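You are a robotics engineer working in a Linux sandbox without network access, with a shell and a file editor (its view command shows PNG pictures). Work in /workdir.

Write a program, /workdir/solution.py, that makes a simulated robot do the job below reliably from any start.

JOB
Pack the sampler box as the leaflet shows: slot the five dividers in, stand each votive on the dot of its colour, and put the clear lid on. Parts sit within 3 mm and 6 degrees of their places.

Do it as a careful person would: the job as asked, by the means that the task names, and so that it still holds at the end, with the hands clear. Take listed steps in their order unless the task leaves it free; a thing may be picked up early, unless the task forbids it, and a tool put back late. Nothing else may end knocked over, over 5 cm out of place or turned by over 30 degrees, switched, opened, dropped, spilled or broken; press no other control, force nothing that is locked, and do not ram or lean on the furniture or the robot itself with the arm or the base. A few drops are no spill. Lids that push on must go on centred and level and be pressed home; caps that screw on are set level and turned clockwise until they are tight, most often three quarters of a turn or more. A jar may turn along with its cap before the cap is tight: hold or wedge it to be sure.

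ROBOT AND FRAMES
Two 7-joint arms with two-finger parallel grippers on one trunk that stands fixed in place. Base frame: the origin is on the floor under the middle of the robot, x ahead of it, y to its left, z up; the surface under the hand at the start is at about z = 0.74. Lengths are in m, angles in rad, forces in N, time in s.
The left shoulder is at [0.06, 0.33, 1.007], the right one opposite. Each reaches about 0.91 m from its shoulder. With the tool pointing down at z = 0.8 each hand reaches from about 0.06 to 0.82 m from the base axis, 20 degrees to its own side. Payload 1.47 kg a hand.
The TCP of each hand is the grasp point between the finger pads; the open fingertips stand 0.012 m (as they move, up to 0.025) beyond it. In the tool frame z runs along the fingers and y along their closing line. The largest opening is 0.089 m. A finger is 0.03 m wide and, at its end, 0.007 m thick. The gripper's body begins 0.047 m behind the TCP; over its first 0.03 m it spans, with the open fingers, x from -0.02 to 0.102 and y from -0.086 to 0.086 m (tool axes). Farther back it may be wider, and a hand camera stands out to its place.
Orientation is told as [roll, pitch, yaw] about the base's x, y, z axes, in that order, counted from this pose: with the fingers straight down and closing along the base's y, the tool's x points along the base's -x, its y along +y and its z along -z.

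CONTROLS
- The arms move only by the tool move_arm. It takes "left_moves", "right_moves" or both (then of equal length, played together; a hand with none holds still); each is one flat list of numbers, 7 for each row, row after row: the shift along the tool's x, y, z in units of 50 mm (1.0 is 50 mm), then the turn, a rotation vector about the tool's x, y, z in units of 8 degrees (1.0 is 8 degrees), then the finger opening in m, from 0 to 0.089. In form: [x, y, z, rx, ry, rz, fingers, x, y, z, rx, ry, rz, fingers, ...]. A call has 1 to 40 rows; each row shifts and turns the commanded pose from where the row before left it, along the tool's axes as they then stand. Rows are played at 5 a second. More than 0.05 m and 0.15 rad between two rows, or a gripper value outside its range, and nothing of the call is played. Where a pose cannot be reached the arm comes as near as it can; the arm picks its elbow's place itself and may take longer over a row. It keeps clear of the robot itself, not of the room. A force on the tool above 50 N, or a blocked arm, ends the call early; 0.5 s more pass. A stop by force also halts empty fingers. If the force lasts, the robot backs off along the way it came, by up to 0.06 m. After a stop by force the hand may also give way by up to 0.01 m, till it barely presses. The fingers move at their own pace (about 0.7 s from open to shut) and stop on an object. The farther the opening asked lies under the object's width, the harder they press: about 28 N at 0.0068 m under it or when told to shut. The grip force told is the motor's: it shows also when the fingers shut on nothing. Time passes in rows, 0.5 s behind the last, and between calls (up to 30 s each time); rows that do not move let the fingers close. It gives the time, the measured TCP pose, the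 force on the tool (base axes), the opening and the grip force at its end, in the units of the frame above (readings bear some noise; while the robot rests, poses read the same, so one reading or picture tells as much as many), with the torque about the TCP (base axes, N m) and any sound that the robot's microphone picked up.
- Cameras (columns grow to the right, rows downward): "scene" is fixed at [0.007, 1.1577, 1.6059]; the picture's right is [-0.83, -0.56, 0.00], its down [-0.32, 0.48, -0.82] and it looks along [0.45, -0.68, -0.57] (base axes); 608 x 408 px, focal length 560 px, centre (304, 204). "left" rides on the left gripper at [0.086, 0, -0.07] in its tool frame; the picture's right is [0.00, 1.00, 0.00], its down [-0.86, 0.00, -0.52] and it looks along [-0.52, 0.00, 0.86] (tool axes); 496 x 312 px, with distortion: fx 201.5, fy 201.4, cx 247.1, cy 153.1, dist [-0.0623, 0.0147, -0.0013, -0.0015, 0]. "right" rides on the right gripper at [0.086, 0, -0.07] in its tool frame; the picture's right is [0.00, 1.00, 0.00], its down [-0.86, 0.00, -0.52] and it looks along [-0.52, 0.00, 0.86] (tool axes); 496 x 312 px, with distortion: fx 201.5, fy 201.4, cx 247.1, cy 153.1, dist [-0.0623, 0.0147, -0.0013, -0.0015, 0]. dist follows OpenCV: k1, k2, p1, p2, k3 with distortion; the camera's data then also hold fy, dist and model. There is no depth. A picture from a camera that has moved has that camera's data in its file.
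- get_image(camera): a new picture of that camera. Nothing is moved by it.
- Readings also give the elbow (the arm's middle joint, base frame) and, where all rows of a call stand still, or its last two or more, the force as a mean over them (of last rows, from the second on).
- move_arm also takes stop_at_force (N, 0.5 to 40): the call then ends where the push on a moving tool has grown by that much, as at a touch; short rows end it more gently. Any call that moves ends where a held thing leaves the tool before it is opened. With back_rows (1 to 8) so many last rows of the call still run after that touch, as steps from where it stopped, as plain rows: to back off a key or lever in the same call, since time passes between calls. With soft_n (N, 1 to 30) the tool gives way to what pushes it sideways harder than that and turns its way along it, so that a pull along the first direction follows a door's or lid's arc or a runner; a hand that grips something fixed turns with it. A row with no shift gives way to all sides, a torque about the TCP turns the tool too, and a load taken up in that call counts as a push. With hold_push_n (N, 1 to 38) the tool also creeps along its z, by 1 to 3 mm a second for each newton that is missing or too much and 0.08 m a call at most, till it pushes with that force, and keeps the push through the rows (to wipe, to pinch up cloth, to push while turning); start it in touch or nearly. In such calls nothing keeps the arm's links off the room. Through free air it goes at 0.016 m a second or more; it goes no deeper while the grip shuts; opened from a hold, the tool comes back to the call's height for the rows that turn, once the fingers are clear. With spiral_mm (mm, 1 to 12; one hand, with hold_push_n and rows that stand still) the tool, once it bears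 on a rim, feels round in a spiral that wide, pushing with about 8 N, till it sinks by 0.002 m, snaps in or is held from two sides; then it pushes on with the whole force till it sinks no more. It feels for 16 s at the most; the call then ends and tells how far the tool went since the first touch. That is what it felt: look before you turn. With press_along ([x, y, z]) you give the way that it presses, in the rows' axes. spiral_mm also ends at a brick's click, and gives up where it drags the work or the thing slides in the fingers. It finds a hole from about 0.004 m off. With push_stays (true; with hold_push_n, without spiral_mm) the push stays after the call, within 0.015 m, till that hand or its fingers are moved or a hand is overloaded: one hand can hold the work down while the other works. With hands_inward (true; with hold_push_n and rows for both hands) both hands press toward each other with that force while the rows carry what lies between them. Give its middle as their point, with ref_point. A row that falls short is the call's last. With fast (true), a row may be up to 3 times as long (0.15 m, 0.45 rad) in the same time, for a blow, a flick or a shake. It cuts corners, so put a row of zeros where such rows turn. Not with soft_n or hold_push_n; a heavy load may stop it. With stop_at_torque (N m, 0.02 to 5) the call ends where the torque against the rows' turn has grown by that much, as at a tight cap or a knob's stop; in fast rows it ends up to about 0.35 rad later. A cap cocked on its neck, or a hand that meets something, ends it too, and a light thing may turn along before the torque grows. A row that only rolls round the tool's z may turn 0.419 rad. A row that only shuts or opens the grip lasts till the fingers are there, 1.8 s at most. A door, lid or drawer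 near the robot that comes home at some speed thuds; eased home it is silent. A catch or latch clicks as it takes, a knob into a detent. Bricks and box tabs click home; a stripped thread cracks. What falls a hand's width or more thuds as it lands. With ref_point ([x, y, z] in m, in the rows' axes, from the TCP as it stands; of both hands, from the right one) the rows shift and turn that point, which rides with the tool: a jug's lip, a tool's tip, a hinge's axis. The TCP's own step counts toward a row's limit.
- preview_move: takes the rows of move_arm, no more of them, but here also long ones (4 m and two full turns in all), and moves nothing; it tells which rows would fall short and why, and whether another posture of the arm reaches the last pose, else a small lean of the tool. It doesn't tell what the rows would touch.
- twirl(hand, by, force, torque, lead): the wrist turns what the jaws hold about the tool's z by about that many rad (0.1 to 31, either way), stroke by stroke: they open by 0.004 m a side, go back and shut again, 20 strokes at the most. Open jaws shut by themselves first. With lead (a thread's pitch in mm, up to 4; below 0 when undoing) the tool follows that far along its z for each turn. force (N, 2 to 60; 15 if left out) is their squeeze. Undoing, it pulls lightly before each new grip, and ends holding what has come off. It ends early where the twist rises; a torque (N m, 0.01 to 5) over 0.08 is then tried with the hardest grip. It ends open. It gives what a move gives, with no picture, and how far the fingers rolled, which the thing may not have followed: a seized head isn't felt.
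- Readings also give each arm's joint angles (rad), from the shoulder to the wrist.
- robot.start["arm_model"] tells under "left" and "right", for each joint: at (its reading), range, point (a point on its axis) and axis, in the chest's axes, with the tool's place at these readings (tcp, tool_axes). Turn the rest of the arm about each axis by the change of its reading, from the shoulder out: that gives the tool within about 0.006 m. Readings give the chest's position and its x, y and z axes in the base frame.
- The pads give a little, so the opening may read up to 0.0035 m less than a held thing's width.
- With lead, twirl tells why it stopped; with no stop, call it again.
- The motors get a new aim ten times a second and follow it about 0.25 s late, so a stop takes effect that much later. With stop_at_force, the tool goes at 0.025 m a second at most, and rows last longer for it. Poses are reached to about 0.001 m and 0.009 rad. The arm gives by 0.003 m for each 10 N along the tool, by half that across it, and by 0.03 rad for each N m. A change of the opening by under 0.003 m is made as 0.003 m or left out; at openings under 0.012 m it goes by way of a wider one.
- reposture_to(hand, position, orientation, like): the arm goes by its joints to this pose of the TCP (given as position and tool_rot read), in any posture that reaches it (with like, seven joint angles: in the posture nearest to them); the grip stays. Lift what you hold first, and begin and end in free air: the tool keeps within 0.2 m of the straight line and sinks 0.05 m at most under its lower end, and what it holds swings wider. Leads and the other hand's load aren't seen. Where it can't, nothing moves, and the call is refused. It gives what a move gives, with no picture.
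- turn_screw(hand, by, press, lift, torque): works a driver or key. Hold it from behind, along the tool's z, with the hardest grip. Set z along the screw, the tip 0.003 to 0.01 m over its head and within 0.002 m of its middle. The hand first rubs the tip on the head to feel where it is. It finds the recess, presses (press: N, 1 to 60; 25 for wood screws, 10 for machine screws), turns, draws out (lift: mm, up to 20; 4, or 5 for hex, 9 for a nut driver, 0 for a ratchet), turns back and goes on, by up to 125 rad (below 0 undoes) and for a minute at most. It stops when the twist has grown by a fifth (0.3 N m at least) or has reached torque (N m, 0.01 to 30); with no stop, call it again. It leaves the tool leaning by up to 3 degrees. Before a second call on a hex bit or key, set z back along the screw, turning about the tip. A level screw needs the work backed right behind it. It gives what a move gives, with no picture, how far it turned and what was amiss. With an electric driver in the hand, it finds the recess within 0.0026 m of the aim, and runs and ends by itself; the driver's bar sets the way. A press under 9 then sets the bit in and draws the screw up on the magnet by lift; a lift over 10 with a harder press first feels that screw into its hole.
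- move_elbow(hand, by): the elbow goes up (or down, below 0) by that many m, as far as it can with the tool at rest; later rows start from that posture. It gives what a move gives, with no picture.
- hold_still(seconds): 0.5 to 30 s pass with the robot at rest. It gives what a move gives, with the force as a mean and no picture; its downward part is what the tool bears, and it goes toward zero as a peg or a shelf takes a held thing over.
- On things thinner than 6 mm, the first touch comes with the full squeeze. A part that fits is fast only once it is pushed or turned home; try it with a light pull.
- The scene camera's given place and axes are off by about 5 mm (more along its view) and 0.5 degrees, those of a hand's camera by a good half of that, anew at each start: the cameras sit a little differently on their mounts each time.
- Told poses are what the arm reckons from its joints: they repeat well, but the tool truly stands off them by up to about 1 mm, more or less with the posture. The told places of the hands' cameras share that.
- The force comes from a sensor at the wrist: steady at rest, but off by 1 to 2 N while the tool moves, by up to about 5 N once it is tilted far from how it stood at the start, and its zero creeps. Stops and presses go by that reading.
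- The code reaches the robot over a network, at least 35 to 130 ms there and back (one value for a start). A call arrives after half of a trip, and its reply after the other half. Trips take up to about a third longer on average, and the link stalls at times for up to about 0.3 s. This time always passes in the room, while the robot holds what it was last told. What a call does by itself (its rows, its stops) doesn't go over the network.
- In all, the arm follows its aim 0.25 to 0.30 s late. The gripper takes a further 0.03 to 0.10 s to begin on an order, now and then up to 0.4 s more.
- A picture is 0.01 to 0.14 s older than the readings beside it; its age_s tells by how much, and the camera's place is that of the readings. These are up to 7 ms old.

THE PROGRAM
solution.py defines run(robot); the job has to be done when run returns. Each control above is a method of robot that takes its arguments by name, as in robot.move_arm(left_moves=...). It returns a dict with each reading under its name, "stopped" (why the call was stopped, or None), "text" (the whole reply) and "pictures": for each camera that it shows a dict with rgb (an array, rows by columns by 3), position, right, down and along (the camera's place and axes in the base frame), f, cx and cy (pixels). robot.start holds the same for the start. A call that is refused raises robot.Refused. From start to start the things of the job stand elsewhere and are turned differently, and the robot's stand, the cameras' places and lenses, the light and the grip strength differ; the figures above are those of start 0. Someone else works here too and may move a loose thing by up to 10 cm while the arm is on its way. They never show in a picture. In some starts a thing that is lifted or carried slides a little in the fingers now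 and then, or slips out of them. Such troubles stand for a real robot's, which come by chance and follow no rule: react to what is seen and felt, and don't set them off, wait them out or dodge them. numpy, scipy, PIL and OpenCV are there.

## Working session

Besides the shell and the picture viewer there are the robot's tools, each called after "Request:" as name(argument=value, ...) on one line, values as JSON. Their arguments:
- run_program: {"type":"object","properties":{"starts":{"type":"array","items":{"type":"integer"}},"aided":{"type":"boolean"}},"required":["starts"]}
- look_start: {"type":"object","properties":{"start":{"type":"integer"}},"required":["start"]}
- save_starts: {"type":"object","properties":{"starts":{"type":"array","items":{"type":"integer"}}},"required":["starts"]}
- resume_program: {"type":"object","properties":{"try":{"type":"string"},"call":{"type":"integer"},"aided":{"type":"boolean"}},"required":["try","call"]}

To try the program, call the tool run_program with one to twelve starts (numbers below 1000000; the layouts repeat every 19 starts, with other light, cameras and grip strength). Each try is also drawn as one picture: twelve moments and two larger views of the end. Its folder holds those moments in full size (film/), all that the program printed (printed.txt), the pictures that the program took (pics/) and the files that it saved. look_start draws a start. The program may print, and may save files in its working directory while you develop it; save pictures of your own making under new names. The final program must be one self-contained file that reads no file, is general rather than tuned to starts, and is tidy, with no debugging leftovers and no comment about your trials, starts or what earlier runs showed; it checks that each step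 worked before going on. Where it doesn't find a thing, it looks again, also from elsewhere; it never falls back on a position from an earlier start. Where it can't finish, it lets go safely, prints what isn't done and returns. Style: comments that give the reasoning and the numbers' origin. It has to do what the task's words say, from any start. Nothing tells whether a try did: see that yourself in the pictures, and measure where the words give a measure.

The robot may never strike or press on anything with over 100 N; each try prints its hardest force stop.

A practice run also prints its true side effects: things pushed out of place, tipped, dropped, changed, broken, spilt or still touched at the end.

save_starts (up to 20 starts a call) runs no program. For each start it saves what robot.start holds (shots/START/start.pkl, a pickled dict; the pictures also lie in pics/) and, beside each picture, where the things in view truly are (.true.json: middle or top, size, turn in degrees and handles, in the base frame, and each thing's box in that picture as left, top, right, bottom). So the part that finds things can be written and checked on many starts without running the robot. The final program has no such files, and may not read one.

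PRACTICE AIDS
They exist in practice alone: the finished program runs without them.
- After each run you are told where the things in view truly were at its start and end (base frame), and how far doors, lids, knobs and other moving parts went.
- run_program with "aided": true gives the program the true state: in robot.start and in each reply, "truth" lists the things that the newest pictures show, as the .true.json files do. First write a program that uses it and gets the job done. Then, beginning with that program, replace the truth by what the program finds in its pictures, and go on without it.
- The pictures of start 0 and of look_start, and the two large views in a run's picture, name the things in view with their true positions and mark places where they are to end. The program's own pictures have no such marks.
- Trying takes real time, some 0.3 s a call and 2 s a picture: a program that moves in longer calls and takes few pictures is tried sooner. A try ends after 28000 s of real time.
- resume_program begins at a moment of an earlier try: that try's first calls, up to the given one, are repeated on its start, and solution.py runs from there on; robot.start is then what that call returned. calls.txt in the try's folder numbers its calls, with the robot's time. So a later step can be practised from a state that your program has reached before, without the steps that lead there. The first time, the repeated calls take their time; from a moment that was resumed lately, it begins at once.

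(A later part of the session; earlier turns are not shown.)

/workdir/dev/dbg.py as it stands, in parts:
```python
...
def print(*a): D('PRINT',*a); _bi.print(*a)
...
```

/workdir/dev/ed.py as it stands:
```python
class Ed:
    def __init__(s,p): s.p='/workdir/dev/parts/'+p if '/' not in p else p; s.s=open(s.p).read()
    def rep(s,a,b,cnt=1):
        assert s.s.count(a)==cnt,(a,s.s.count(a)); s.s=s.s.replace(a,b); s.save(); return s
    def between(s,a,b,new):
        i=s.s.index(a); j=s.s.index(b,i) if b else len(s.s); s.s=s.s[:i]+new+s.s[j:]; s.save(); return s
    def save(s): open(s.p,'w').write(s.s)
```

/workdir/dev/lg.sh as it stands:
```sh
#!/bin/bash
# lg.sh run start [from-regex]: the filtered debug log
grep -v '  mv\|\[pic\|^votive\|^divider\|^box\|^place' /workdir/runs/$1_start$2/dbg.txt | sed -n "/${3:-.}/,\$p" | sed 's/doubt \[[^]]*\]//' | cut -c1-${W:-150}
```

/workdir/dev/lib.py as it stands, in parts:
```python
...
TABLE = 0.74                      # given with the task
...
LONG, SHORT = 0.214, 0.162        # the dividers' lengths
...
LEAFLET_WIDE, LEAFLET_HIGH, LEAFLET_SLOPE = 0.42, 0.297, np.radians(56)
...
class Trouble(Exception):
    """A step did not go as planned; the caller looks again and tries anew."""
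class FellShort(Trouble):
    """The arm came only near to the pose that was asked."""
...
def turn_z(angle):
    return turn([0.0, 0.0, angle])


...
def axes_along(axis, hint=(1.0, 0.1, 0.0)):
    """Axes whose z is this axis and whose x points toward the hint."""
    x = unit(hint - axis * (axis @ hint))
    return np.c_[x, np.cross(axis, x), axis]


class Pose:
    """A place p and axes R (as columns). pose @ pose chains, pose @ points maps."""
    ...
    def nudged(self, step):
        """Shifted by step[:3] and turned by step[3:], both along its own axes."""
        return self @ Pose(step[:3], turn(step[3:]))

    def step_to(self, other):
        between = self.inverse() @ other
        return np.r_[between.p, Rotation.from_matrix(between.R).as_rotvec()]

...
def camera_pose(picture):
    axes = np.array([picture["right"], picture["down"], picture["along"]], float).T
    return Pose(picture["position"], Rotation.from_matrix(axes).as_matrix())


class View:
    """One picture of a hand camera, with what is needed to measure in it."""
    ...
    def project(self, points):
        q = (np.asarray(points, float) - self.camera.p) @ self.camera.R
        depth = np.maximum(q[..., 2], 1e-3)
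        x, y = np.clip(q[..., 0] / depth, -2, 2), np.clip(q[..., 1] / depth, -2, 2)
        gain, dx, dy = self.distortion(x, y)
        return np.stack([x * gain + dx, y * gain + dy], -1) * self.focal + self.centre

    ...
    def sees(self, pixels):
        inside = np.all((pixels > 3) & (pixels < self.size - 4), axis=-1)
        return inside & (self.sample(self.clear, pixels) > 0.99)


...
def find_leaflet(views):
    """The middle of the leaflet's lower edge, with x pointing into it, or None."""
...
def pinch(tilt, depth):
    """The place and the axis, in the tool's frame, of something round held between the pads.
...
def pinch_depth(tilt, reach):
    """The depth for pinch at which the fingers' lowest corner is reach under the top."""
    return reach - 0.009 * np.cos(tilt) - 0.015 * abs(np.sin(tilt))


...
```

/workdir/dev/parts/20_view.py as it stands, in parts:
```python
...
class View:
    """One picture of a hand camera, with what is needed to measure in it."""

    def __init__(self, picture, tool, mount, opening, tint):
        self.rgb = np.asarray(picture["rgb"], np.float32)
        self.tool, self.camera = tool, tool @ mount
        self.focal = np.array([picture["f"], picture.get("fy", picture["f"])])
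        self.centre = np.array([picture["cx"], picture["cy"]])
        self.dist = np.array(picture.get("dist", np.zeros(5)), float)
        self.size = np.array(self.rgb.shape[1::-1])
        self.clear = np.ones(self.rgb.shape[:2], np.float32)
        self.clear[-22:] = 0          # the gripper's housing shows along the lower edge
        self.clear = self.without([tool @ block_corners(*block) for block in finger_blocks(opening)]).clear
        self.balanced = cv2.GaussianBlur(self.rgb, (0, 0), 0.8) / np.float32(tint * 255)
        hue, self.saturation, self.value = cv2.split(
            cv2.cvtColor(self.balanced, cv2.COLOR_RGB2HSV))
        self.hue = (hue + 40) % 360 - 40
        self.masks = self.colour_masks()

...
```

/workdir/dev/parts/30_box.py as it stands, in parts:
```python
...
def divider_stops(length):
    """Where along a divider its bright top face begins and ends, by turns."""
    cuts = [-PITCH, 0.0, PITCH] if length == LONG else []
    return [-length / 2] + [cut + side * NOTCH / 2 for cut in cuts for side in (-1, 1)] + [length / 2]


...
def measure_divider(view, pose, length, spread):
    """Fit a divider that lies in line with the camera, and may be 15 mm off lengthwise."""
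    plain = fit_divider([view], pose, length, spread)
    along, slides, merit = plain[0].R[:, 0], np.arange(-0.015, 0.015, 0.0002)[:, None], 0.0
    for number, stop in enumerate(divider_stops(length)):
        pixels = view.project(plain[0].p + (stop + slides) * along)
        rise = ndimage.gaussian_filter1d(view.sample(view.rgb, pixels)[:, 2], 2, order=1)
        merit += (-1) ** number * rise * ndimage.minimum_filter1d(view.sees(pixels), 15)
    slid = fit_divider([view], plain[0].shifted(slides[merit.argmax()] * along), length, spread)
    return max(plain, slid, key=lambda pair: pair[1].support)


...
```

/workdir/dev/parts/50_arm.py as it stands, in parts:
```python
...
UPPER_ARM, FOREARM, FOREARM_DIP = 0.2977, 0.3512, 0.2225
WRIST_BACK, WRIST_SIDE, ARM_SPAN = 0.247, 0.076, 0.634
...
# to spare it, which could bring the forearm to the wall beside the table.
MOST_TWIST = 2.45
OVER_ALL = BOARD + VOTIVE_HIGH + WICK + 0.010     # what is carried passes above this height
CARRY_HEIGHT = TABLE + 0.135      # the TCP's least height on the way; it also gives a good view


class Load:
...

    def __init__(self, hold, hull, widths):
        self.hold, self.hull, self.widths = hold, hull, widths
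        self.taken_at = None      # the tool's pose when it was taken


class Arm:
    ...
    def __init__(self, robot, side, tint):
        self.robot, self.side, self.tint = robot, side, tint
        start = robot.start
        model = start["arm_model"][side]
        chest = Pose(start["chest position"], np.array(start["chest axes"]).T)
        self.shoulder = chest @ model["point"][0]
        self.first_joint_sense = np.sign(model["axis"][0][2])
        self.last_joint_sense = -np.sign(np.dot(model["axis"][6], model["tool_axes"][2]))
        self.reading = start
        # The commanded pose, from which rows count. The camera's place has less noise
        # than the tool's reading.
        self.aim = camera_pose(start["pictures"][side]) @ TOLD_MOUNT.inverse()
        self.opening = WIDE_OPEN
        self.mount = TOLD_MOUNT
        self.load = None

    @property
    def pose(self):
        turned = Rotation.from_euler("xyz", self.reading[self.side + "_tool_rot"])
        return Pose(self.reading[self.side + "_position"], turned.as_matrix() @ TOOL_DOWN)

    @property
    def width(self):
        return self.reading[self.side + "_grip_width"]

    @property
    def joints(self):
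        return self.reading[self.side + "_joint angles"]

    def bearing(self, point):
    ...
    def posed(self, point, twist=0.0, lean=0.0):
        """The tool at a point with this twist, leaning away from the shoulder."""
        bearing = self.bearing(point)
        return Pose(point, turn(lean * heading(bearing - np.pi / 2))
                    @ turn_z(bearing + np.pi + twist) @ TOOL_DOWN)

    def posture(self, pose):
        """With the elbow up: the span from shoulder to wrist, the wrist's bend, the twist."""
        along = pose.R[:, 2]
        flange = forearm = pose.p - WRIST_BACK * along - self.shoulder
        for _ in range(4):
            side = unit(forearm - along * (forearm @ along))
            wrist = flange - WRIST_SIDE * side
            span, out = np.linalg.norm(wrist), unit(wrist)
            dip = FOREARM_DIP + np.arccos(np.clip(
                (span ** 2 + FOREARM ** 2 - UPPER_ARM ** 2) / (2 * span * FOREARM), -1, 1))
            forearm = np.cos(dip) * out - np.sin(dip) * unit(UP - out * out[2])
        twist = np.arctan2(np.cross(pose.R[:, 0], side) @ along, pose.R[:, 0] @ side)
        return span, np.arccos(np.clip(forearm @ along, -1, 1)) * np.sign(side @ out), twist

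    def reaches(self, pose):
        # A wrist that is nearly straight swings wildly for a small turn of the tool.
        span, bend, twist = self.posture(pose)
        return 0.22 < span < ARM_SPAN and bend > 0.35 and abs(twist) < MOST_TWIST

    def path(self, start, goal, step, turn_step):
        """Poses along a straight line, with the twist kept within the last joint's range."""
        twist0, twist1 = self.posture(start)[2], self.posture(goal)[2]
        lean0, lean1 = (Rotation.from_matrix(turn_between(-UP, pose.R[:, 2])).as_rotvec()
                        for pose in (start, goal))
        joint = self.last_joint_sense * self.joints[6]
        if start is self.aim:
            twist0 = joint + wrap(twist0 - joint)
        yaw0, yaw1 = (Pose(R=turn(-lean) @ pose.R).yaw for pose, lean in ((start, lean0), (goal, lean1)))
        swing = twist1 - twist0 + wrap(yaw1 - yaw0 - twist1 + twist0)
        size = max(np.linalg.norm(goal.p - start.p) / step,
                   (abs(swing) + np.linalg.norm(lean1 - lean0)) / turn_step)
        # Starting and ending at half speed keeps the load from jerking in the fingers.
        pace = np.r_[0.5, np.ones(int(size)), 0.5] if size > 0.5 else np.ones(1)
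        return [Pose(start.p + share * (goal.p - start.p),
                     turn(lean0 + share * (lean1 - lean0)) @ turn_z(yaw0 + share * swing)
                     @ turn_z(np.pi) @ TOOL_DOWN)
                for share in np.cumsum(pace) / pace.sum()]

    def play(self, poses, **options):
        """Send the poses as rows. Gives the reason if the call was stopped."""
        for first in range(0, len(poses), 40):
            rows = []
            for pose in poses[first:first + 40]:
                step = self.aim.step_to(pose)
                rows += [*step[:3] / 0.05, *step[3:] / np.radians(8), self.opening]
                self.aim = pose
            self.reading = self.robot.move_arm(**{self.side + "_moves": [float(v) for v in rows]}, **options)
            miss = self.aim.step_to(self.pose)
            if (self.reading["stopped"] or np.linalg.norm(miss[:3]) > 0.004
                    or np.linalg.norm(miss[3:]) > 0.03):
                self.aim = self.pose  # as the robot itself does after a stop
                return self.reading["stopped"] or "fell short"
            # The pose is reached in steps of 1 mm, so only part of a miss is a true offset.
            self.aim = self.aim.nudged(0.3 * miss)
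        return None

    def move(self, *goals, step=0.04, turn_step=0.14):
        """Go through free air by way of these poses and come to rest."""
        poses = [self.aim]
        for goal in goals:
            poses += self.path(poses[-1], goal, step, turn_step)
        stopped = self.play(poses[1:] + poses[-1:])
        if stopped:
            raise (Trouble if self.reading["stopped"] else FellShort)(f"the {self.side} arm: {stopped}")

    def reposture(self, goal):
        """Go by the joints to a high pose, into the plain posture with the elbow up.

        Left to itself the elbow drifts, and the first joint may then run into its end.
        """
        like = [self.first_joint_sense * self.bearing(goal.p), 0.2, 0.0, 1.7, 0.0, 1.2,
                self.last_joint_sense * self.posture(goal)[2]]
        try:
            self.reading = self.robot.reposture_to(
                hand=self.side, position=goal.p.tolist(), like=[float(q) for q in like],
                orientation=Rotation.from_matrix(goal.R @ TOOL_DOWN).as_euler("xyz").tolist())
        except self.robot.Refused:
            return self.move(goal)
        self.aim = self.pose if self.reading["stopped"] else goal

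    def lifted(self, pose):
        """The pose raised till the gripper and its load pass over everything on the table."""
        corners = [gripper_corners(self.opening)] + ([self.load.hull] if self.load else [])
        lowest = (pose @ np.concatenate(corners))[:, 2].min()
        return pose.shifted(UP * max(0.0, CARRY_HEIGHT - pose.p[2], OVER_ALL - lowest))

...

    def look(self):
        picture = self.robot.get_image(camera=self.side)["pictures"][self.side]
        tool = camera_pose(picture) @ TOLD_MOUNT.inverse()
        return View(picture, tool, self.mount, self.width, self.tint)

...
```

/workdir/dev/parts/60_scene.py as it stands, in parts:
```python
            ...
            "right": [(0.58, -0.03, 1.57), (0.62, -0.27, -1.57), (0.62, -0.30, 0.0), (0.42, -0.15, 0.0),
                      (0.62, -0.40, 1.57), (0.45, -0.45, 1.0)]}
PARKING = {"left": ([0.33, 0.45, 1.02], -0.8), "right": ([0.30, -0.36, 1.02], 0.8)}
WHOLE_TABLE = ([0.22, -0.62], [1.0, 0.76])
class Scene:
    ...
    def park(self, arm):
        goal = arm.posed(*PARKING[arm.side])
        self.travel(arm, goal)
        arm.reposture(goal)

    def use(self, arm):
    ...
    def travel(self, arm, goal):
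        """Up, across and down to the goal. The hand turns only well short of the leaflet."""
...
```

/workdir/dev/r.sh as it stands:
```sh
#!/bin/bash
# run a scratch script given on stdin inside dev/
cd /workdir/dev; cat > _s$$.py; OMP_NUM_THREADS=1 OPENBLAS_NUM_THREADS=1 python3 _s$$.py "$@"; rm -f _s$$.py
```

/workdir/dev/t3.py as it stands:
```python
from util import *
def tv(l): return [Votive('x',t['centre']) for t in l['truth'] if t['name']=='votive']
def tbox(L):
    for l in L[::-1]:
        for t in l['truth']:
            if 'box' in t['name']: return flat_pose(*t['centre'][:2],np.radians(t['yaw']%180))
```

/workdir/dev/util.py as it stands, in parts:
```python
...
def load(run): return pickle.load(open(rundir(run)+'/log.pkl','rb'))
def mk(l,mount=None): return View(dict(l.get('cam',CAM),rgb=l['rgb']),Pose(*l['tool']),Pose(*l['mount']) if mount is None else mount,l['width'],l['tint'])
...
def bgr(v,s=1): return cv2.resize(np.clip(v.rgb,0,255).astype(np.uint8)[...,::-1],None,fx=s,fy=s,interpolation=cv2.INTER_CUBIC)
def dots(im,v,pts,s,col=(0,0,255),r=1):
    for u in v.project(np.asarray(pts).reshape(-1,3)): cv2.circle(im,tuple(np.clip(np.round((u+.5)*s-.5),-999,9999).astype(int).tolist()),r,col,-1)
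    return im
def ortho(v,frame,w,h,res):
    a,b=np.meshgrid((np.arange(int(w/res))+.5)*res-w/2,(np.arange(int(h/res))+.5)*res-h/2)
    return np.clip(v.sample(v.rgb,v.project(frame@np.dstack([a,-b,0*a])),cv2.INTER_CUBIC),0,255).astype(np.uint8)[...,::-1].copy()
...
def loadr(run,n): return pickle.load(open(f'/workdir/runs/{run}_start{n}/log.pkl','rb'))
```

```bash
cd /workdir/dev; ./r.sh <<'EOF'
from t3 import *
ims=[]
top, axis = pinch(0.16, pinch_depth(0.16, 0.015))
hold = Pose(top, axes_along(axis, (1.0, 0.0, 0.0)))
for st,k,length in ((0,20,LONG),(1,16,LONG),(0,24,SHORT),(0,28,SHORT)):
    L=loadr('017',st); v=mk(L[k]); im=bgr(v,4)
    p=v.tool@hold
    dots(im,v,p@np.array([[s,y,0] for s in divider_stops(length) for y in (-.003,.003)]),4,(0,0,255),3)
    ims.append(im[:900,840:1140])
cv2.imwrite('/workdir/v/a.png',np.hstack(ims))
EOF
```

```text
(no output)
```

View /workdir/v/a.png

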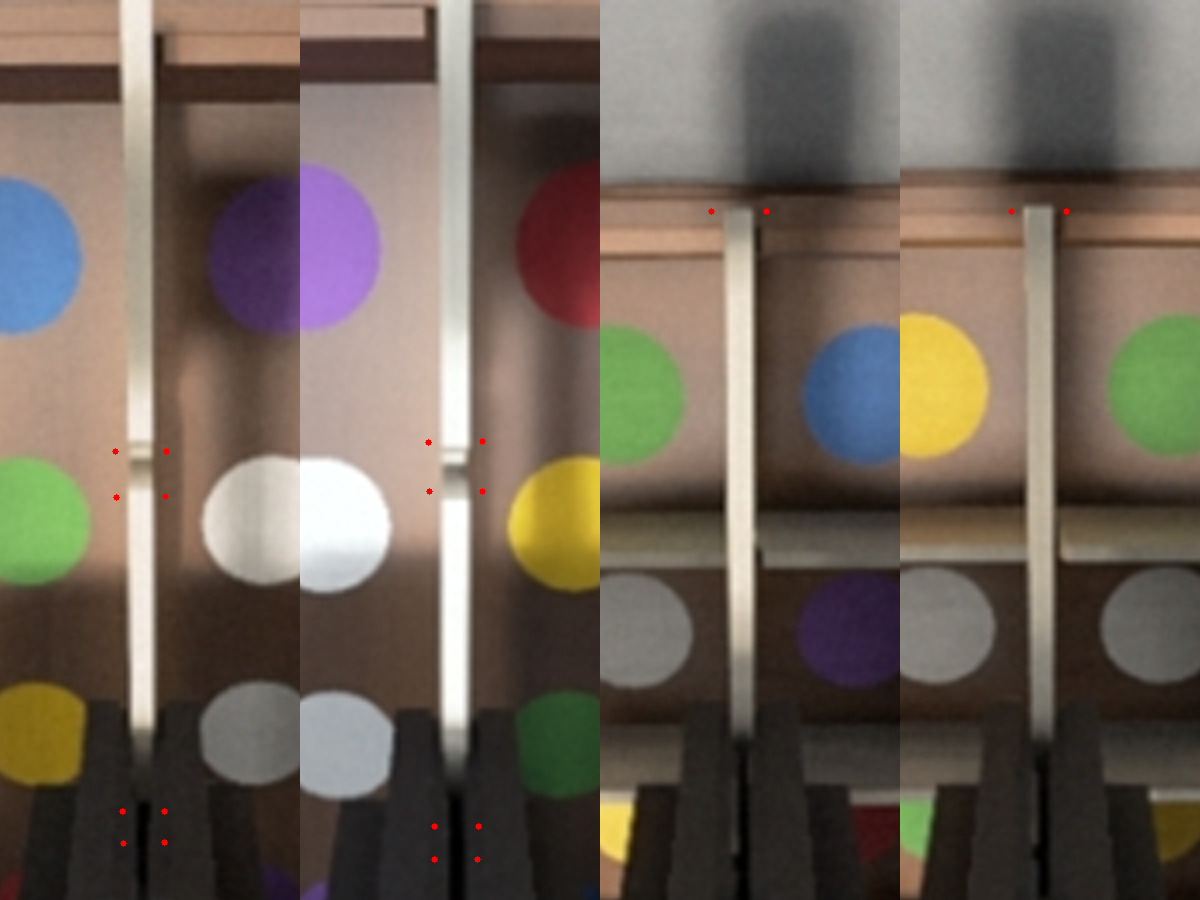

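```bash
cd /workdir/dev; W=130 ./lg.sh 017 2 '^plan' | grep -v '^seat\|^held\|^lowered\|^near\|^check' | tail -22; ./r.sh <<'EOF'
from t3 import *
L=loadr('017',2)
ks=[k for k,l in enumerate(L) if l['tag'].startswith('take_votive')]
print(ks[-3:],len(L))
k=ks[-1]
print([(t['name'][:6],t['centre'],t.get('tilt')) for t in L[k+1]['truth'] if t['name']=='votive' and t['centre'][0]>.66])
cv2.imwrite('/workdir/v/a.png',np.hstack([bgr(mk(L[k])),bgr(mk(L[k+1]))]))
EOF
```

```text
plan left blue(693.5 202.6 772.1 | 0.00 0.00 1.00)! hold blue(0.0 0.0 32.6 | 0.00 0.00 -1.00) gap 8.3
PRINT stand_votive[0]: the fingers did not find the part
inspected blue(693.5 202.6 772.1 | 0.00 0.00 1.00) sup 0.00 n 0 
PRINT stand_votive[0]: the blue votive can't be taken where it is
PRINT stand_votive[0]: the blue votive can't be taken where it is
PRINT stand_votive[0]: the blue votive can't be taken where it is
PRINT stand_votive[0]: the blue votive can't be taken where it is
PRINT stand_votive[0]: the blue votive can't be taken where it is
PRINT not finished: too many tries
cpu 32.059339869
[44] 53
[('votive', [0.819, 0.199, 0.769], 47), ('votive', [0.694, 0.27, 0.773], 0), ('votive', [0.776, 0.125, 0.773], 0), ('votive', [0.779, 0.263, 0.773], 0), ('votive', [0.766, 0.175, 0.773], 0)]
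```

View /workdir/v/a.png

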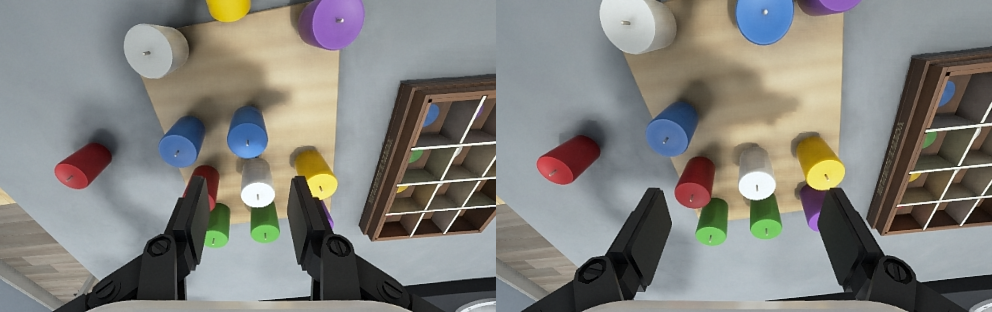

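```bash
cd /workdir; ls v | head -50; ls -t v | head -5
```

```text
a.png
b.png
lefts.png
lm0.pkl
lm1.pkl
lm10.pkl
lm11.pkl
lm12.pkl
lm13.pkl
lm14.pkl
lm15.pkl
lm16.pkl
lm17.pkl
lm18.pkl
lm2.pkl
lm3.pkl
lm4.pkl
lm5.pkl
lm6.pkl
lm7.pkl
lm8.pkl
lm9.pkl
s0_left.png
s0_right.png
s0_scene.png
s16_scene.png
s7_scene.png
s9_scene.png
scenes0.png
scenes1.png
scenes2.png
a.png
lm18.pkl
lm17.pkl
lm16.pkl
lm15.pkl
```

```bash
cd /workdir/dev; ./r.sh <<'EOF'
from t3 import *
best=None
for st in (0,2,4,5,6):
    L=loadr('017',st)
    foot=find_leaflet([mk(l) for l in L[:5]])
    fr=foot@Pose([0.5*LEAFLET_HIGH*np.cos(LEAFLET_SLOPE),0,0.5*LEAFLET_HIGH*np.sin(LEAFLET_SLOPE)],np.c_[[0,-1,0],[np.cos(LEAFLET_SLOPE),0,np.sin(LEAFLET_SLOPE)],[-np.sin(LEAFLET_SLOPE),0,np.cos(LEAFLET_SLOPE)]])
    g=fr@(np.stack(np.meshgrid(np.linspace(-.2,.2,9),np.linspace(-.14,.14,7),[0]),-1).reshape(-1,3))
    for k,l in enumerate(L):
        v=mk(l); s=v.sees(v.project(g)).mean()
        if s>.6:
            px=v.project(g); a=cv2.contourArea(cv2.convexHull(np.float32(px[v.sees(px)])))*s*s
            if best is None or a>best[0]: best=(a,st,k,v,fr)
print(best[:3])
cv2.imwrite('/workdir/v/a.png',ortho(best[3],best[4],.42,.297,.0005))
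EOF
```

```text
Traceback (most recent call last):
  File "/workdir/dev/_s4826.py", line 13, in <module>
    print(best[:3])
          ~~~~^^^^
TypeError: 'NoneType' object is not subscriptable
```

View /workdir/v/a.png

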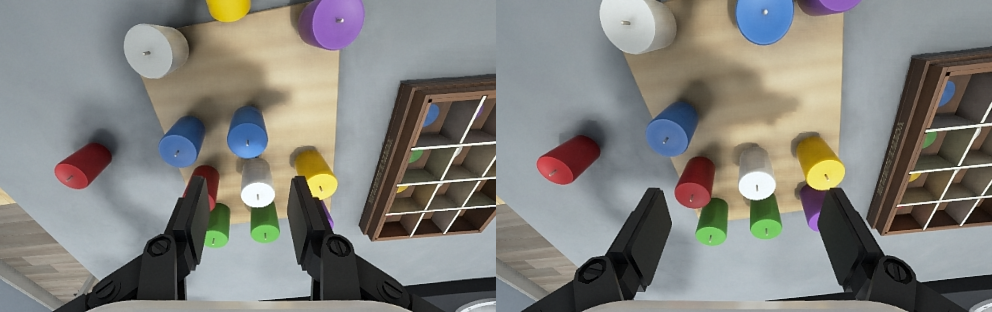

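```bash
cd /workdir/dev; ./r.sh <<'EOF'
from t3 import *
best=None
for st in (0,2,4,5,6):
    L=loadr('017',st)
    foot=find_leaflet([mk(l) for l in L[:5]])
    fr=foot@Pose([0.5*LEAFLET_HIGH*np.cos(LEAFLET_SLOPE),0,0.5*LEAFLET_HIGH*np.sin(LEAFLET_SLOPE)],np.c_[[0,-1,0],[np.cos(LEAFLET_SLOPE),0,np.sin(LEAFLET_SLOPE)],[-np.sin(LEAFLET_SLOPE),0,np.cos(LEAFLET_SLOPE)]])
    g=fr@(np.stack(np.meshgrid(np.linspace(-.2,.2,9),np.linspace(-.14,.14,7),[0]),-1).reshape(-1,3))
    for k,l in enumerate(L):
        v=mk(l); s=v.sees(v.project(g)).mean()
        if best is None or s>best[0]: best=(s,st,k,v,fr)
print(best[:3])
cv2.imwrite('/workdir/v/a.png',ortho(best[3],best[4],.42,.297,.0006))
EOF
ls /workdir/runs/001*/pics | head
```

```text
(np.float64(0.5079365079365079), 0, 0)ls: cannot access '/workdir/runs/001*/pics': No such file or directory
```

View /workdir/v/a.png

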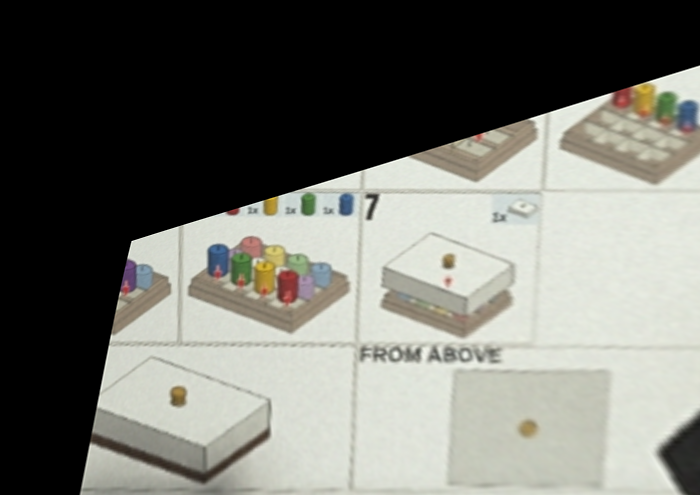

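```bash
cd /workdir/dev; tail -22 ../runs/017_start5/dbg.txt | grep -v '^votive\|^held\|^aside' | cut -c1-330 | head -14; tail -3 ../runs/017_start5/calls.txt; ls ../runs/017_start5/ ../runs/017_start5/film
```

```text
  mv r n=2 t=696.6 p=[363.3, 239.3, 875.6] miss=[-0.1, 0.0, -0.1] [0.0, 0.0, 0.0] F=[-1.0, 1.2, -1.2] w=0.0367/20 el=[0.14, -0.1, 1.18] q=[1.2, 0.8, 0.2, 1.3, -1.1, 1.4, 2.0]  
  mv r n=2 t=697.7 p=[363.3, 239.3, 875.6] miss=[-0.0, 0.0, -0.1] [0.0, 0.0, 0.0] F=[-0.9, 1.2, -1.2] w=0.0367/20 el=[0.14, -0.1, 1.18] q=[1.2, 0.8, 0.2, 1.3, -1.1, 1.4, 2.0]  
PRINT not finished: too many tries
  mv r n=22 t=702.0 p=[321.1, -154.4, 967.4] miss=[145.0, -147.3, 52.6] [-13.0, 11.1, 17.1] F=[-0.3, 0.4, -0.8] w=0.0367/20 el=[-0.05, -0.42, 1.27] q=[0.7, -0.7, 0.0, 2.7, -0.3, 1.0, 0.5] stopped in row 15 (right hand): the arm was blocked (forearm on something outside); the commanded pose is now the measured one 
Traceback (most recent call last):
  File "solution.py", line 1790, in run
    try: _run(_Spy(robot))
         ~~~~^^^^^^^^^^^^^
  File "solution.py", line 1752, in run
    job.park(job.working)
    ~~~~~~~~^^^^^^^^^^^^^
  File "solution.py", line 1081, in park
    self.travel(arm, goal)
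    ~~~~~~~~~~~^^^^^^^^^^^
346 696.6 s move_arm
347 697.7 s move_arm
348 702.0 s move_arm
../runs/017_start5/:
calls.txt
dbg.txt
film
film.png
log.pkl
pics
printed.txt
solution.py

../runs/017_start5/film:
00_0s.png
01_30s.png
02_66s.png
03_105s.png
04_137s.png
05_172s.png
06_220s.png
07_280s.png
08_349s.png
09_464s.png
10_584s.png
11_702s.png
```

View /workdir/runs/017_start5/film.png

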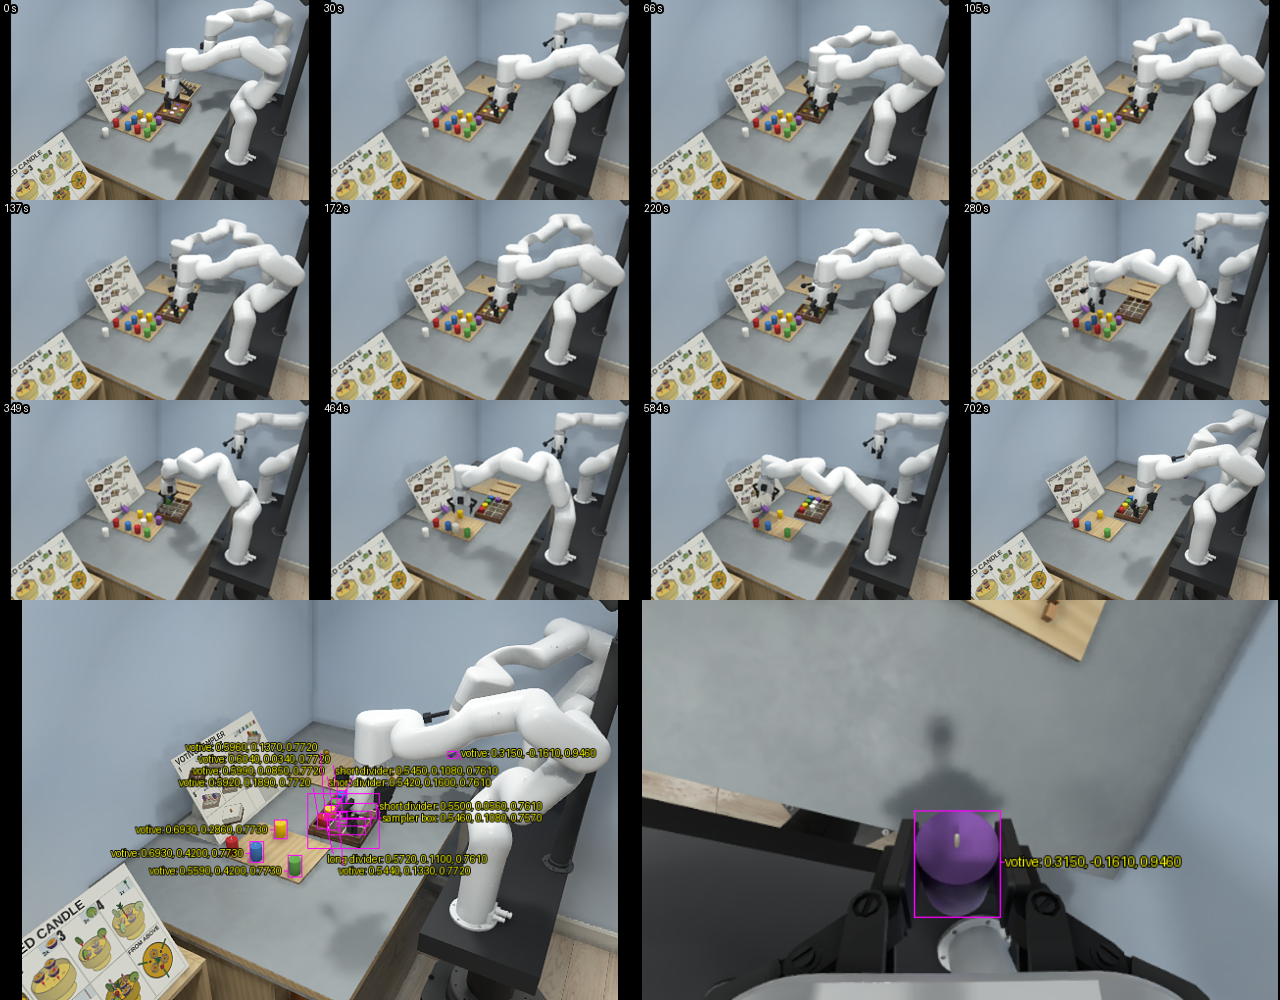

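```bash
cd /workdir/dev; ls ../shots | tr '\n' ' '; ./r.sh <<'EOF'
from t3 import *
ims=[]
for st in (5,0):
    s=pickle.load(open(f'/workdir/shots/{st}/start.pkl','rb')); pic=s['pictures']['scene']
    v=View(pic,camera_pose(pic),Pose(),0.0,np.ones(3))
    im=bgr(v,2)
    for y in np.arange(-.9,-.29,.1):
        dots(im,v,[[x,y,TABLE] for x in np.arange(-.3,1.3,.02)],2,(0,0,255) if abs(y+.6)>.01 else (255,0,0),1)
    for x in (0,.5,1.):
        dots(im,v,[[x,y,TABLE] for y in np.arange(-.9,.8,.02)],2,(0,160,0),1)
    ims.append(im[:560,400:])
cv2.imwrite('/workdir/v/a.png',np.vstack(ims))
EOF
```

```text
0 1 10 11 12 13 14 15 16 17 18 2 3 4 5 6 7 8 9 
```

View /workdir/v/a.png

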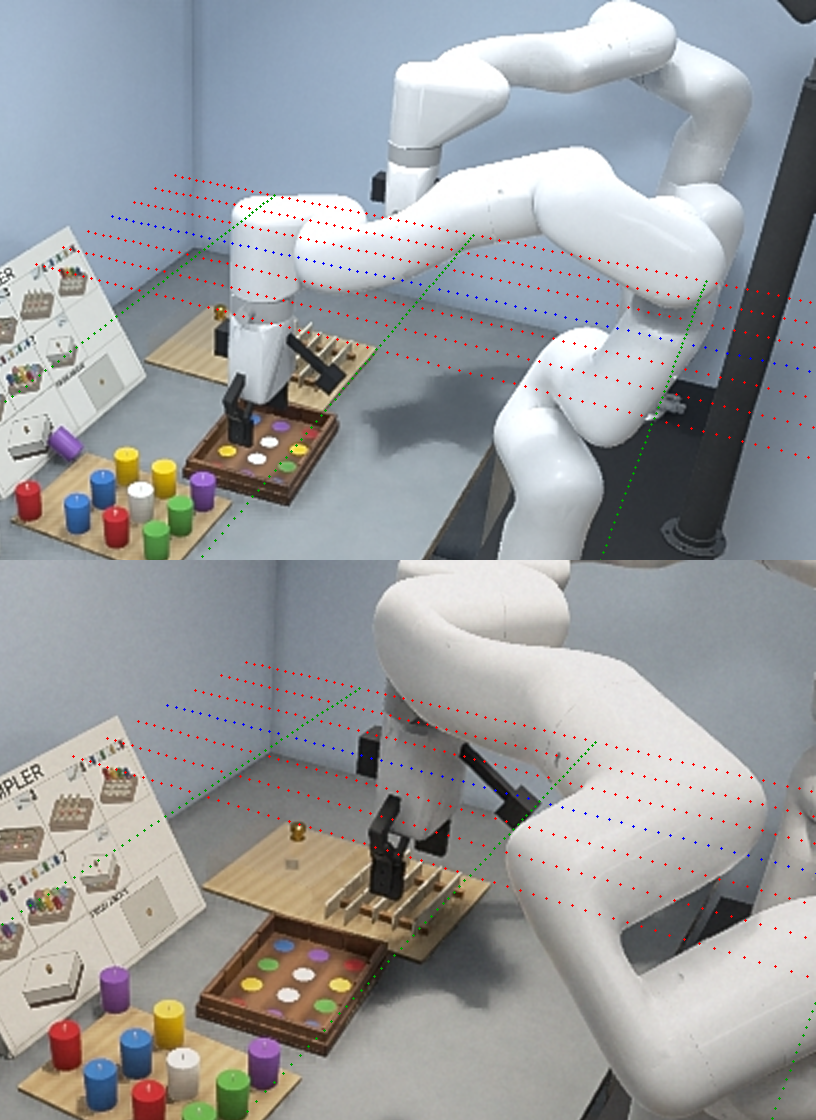

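```bash
cd /workdir/dev; ./r.sh <<'EOF'
import glob,re,numpy as np
rows=[]
for f in sorted(glob.glob('/workdir/runs/01[5-7]_*/dbg.txt')):
    for line in open(f):
        m=re.match(r'  mv r .* p=(\[.*?\]) .* el=(\[.*?\]) q=(\[.*?\])',line)
        if m: rows.append((eval(m.group(2))[1],f[14:24],m.group(1),m.group(2),m.group(3)))
rows.sort(); print(len(rows))
for r in rows[:14]: print(*r[1:])
print([r[0] for r in rows[14:60]])
EOF
./r.sh <<'EOF'
from t3 import *
ims=[]
for st in range(19):
    s=pickle.load(open(f'/workdir/shots/{st}/start.pkl','rb')); pic=s['pictures']['scene']
    v=View(pic,camera_pose(pic),Pose(),0.0,np.ones(3))
    fr=Pose([.75,-.55,TABLE],turn_z(np.pi))
    im=ortho(v,fr,.7,.4,.004)
    cv2.line(im,(0,50),(12,50),(0,0,255),1); cv2.line(im,(160,50),(175,50),(0,0,255),1); cv2.putText(im,str(st),(2,12),0,.4,(0,0,255))
    ims.append(im)
ims.append(0*im)
cv2.imwrite('/workdir/v/a.png',np.vstack([np.hstack(ims[i:i+5]) for i in range(0,20,5)]))
EOF
```

```text
1110
016_start3 [300.3, -360.5, 1020.2] [-0.12, -0.42, 1.23] [0.4, -0.9, -0.3, 2.6, -0.3, 1.5, -0.5]
016_start3 [300.8, -360.1, 1020.3] [-0.12, -0.42, 1.23] [0.4, -0.9, -0.3, 2.6, -0.3, 1.5, -0.5]
017_start5 [321.1, -154.4, 967.4] [-0.05, -0.42, 1.27] [0.7, -0.7, 0.0, 2.7, -0.3, 1.0, 0.5]
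017_start6 [298.8, -358.5, 1020.1] [-0.12, -0.41, 1.23] [0.3, -0.9, -0.3, 2.6, -0.2, 1.5, -0.5]
017_start4 [299.8, -360.3, 1020.5] [-0.12, -0.4, 1.23] [0.3, -0.9, -0.3, 2.6, -0.2, 1.5, -0.6]
017_start2 [299.7, -359.5, 1021.0] [-0.12, -0.39, 1.23] [0.2, -0.9, -0.2, 2.6, -0.2, 1.5, -0.6]
017_start0 [657.9, -297.6, 1016.8] [0.24, -0.38, 1.24] [-0.5, 0.5, 0.8, 1.3, -0.4, 1.4, 0.2]
017_start0 [657.9, -297.7, 1016.8] [0.24, -0.38, 1.24] [-0.5, 0.5, 0.8, 1.3, -0.4, 1.4, 0.2]
017_start0 [657.9, -297.7, 1016.8] [0.24, -0.38, 1.24] [-0.5, 0.5, 0.8, 1.3, -0.4, 1.4, 0.2]
016_start3 [300.9, -360.2, 1019.5] [-0.12, -0.37, 1.24] [0.2, -0.9, -0.2, 2.6, -0.2, 1.4, -0.6]
016_start3 [622.5, -359.2, 1019.6] [0.19, -0.37, 1.27] [-0.5, 0.3, 0.5, 1.5, -0.2, 1.3, -1.4]
016_start3 [623.9, -360.0, 1018.8] [0.2, -0.37, 1.27] [-0.5, 0.3, 0.5, 1.5, -0.2, 1.3, -1.4]
017_start0 [658.8, -297.6, 1016.7] [0.24, -0.37, 1.24] [-0.4, 0.5, 0.7, 1.3, -0.3, 1.4, 0.2]
017_start0 [658.8, -297.6, 1016.8] [0.24, -0.37, 1.24] [-0.4, 0.5, 0.7, 1.3, -0.3, 1.4, 0.2]
[-0.37, -0.37, -0.37, -0.37, -0.36, -0.36, -0.36, -0.36, -0.36, -0.36, -0.36, -0.36, -0.36, -0.36, -0.36, -0.36, -0.36, -0.36, -0.36, -0.36, -0.35, -0.35, -0.35, -0.35, -0.35, -0.35, -0.35, -0.35, -0.35, -0.35, -0.35, -0.35, -0.35, -0.35, -0.35, -0.35, -0.35, -0.34, -0.34, -0.34, -0.34, -0.34, -0.34, -0.34, -0.34, -0.34]
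```

View /workdir/v/a.png

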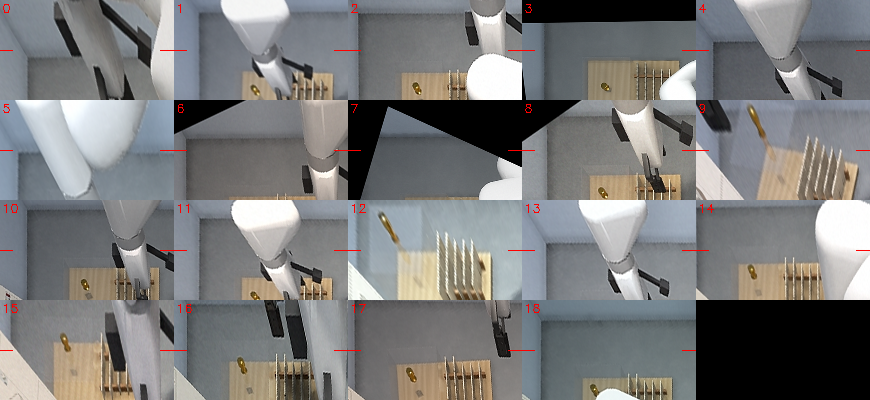

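```bash
cd /workdir/dev; python3 - <<'EOF'
import sys; sys.path.insert(0,'/workdir/dev')
from ed import Ed
e=Ed('20_view.py')
e.rep('''    """One picture of a hand camera, with what is needed to measure in it."""

    def __init__(self, picture, tool, mount, opening, tint):''','''    """One picture of a hand camera, with what is needed to measure in it.

    haze is the share of white that the clear lid adds to what is seen through it.
    """

    def __init__(self, picture, tool, mount, opening, tint, haze=0.0):''')
e.rep('''        self.balanced = cv2.GaussianBlur(self.rgb, (0, 0), 0.8) / np.float32(tint * 255)
''','''        balanced = cv2.GaussianBlur(self.rgb, (0, 0), 0.8) / np.float32(tint * 255)
        self.balanced = np.maximum(balanced - np.float32(haze), 0.01) / np.float32(1 - haze)
''')
e=Ed('30_box.py')
e.rep('''    return max(plain, slid, key=lambda pair: pair[1].support)
''','''    # A notch has a step on either side, so a slide has to explain clearly more of the picture.
    return slid if slid[1].count > plain[1].count + 2 else plain
''')
e=Ed('50_arm.py')
e.rep('''MOST_TWIST = 2.45
''','''MOST_TWIST = 2.45
# That wall stands as near as y = -0.51, and the elbow's housing reaches 0.1 m from its middle.
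ELBOW_LIMIT = -0.37
''')
e.rep('''    def __init__(self, hold, hull, widths):
        self.hold, self.hull, self.widths = hold, hull, widths
''','''    def __init__(self, hold, hull, widths, haze=0.0):
        self.hold, self.hull, self.widths, self.haze = hold, hull, widths, haze
''')
e.rep('''        self.load = None

    @property
    def pose''','''        self.load = None
        self.unreached = []       # poses of which the arm has fallen short

    @property
    def pose''')
e.rep('''        """With the elbow up: the span from shoulder to wrist, the wrist's bend, the twist."""''',
'''        """With the elbow up: the span from shoulder to wrist, the wrist's bend, the twist, the elbow."""''')
e.rep('''        return span, np.arccos(np.clip(forearm @ along, -1, 1)) * np.sign(side @ out), twist
''','''        bend = np.arccos(np.clip(forearm @ along, -1, 1)) * np.sign(side @ out)
        return span, bend, twist, self.shoulder + wrist - FOREARM * forearm

    def twist(self, pose):
        return self.posture(pose)[2]
''')
e.rep('''        span, bend, twist = self.posture(pose)
        return 0.22 < span < ARM_SPAN and bend > 0.35 and abs(twist) < MOST_TWIST
''','''        span, bend, twist, elbow = self.posture(pose)
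        return (0.22 < span < ARM_SPAN and bend > 0.35 and abs(twist) < MOST_TWIST and elbow[1] > ELBOW_LIMIT
                and not any(np.linalg.norm(pose.step_to(other) / np.repeat([0.05, 0.5], 3)) < 1
                            for other in self.unreached))
''')
e.rep('''self.posture(start)[2], self.posture(goal)[2]''','''self.twist(start), self.twist(goal)''')
e.rep('''self.posture(goal)[2]]''','''self.twist(goal)]''')
e.between('''            miss = self.aim.step_to(self.pose)
''','''        return None

    def move''','''            if self.reading["stopped"] or "out of reach" in self.reading["text"]:
                self.aim = self.pose  # as the robot itself does then
                return self.reading["stopped"] or "a pose is out of reach"
            # The pose is reached in steps of 1 mm, so only part of a miss is a true offset;
            # under a push it is the arm giving way.
            if np.linalg.norm(self.force) < 4:
                self.aim = self.aim.nudged(0.3 * self.aim.step_to(self.pose))
''')
e.rep('''    @property
    def joints''','''    @property
    def force(self):
        return np.array(self.reading[self.side + "_force"])

    @property
    def joints''')
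e.rep('''        if stopped:
            raise (Trouble if self.reading["stopped"] else FellShort)(f"the {self.side} arm: {stopped}")
''','''        if self.reading["stopped"]:
            raise Trouble(f"the {self.side} arm: {stopped}")
        if stopped:
            self.unreached.append(goals[-1])
            raise FellShort(f"the {self.side} arm: {stopped}")
''')
e.rep('''    def look(self):
''','''    def look(self, haze=0.0):
''')
e.rep('''self.width, self.tint)''','''self.width, self.tint, self.load.haze if self.load else haze)''')
for f in ('60_scene.py','70_job.py'):
    e=Ed(f); import re
    e.s=re.sub(r'arm\.posture\((tool|pose)\)\[2\]',r'arm.twist(\1)',e.s); e.save()
e=Ed('60_scene.py')
e.rep('''(0.62, -0.40, 1.57), (0.45, -0.45, 1.0)]}''','''(0.62, -0.30, 1.57), (0.45, -0.30, 0.0)]}''')
e.rep('''PARKING = {"left": ([0.33, 0.45, 1.02], -0.8), "right": ([0.30, -0.36, 1.02], 0.8)}''',
'''# The right arm parks with its upper arm upright, which keeps the elbow off the wall.
PARKING = {"left": ([0.28, 0.58, 1.02], -0.8), "right": ([0.42, -0.33, 1.02], 0.0)}''')
e.rep('''        goal = arm.posed(*PARKING[arm.side])
        self.travel(arm, goal)
        arm.reposture(goal)
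''','''        goal, upright = arm.posed(*PARKING[arm.side]), arm.lifted(arm.posed(arm.aim.p, arm.twist(arm.aim)))
        if arm.aim.R[2, 2] > -0.9 and arm.reaches(upright):   # a leaning tool would fold the arm on the way
            self.travel(arm, upright)
        with contextlib.suppress(FellShort):
            self.travel(arm, goal)
        arm.reposture(goal)
''')
EOF
grep -n 'posture(' parts/*.py | grep -v reposture
```

```text
parts/50_arm.py:79:    def posture(self, pose):
parts/50_arm.py:95:        return self.posture(pose)[2]
parts/50_arm.py:99:        span, bend, twist, elbow = self.posture(pose)
parts/70_job.py:137:        across = wrap(arm.posture(Pose(slot.p, slot.R @ TOOL_DOWN))[2] + np.pi / 2, np.pi)
```

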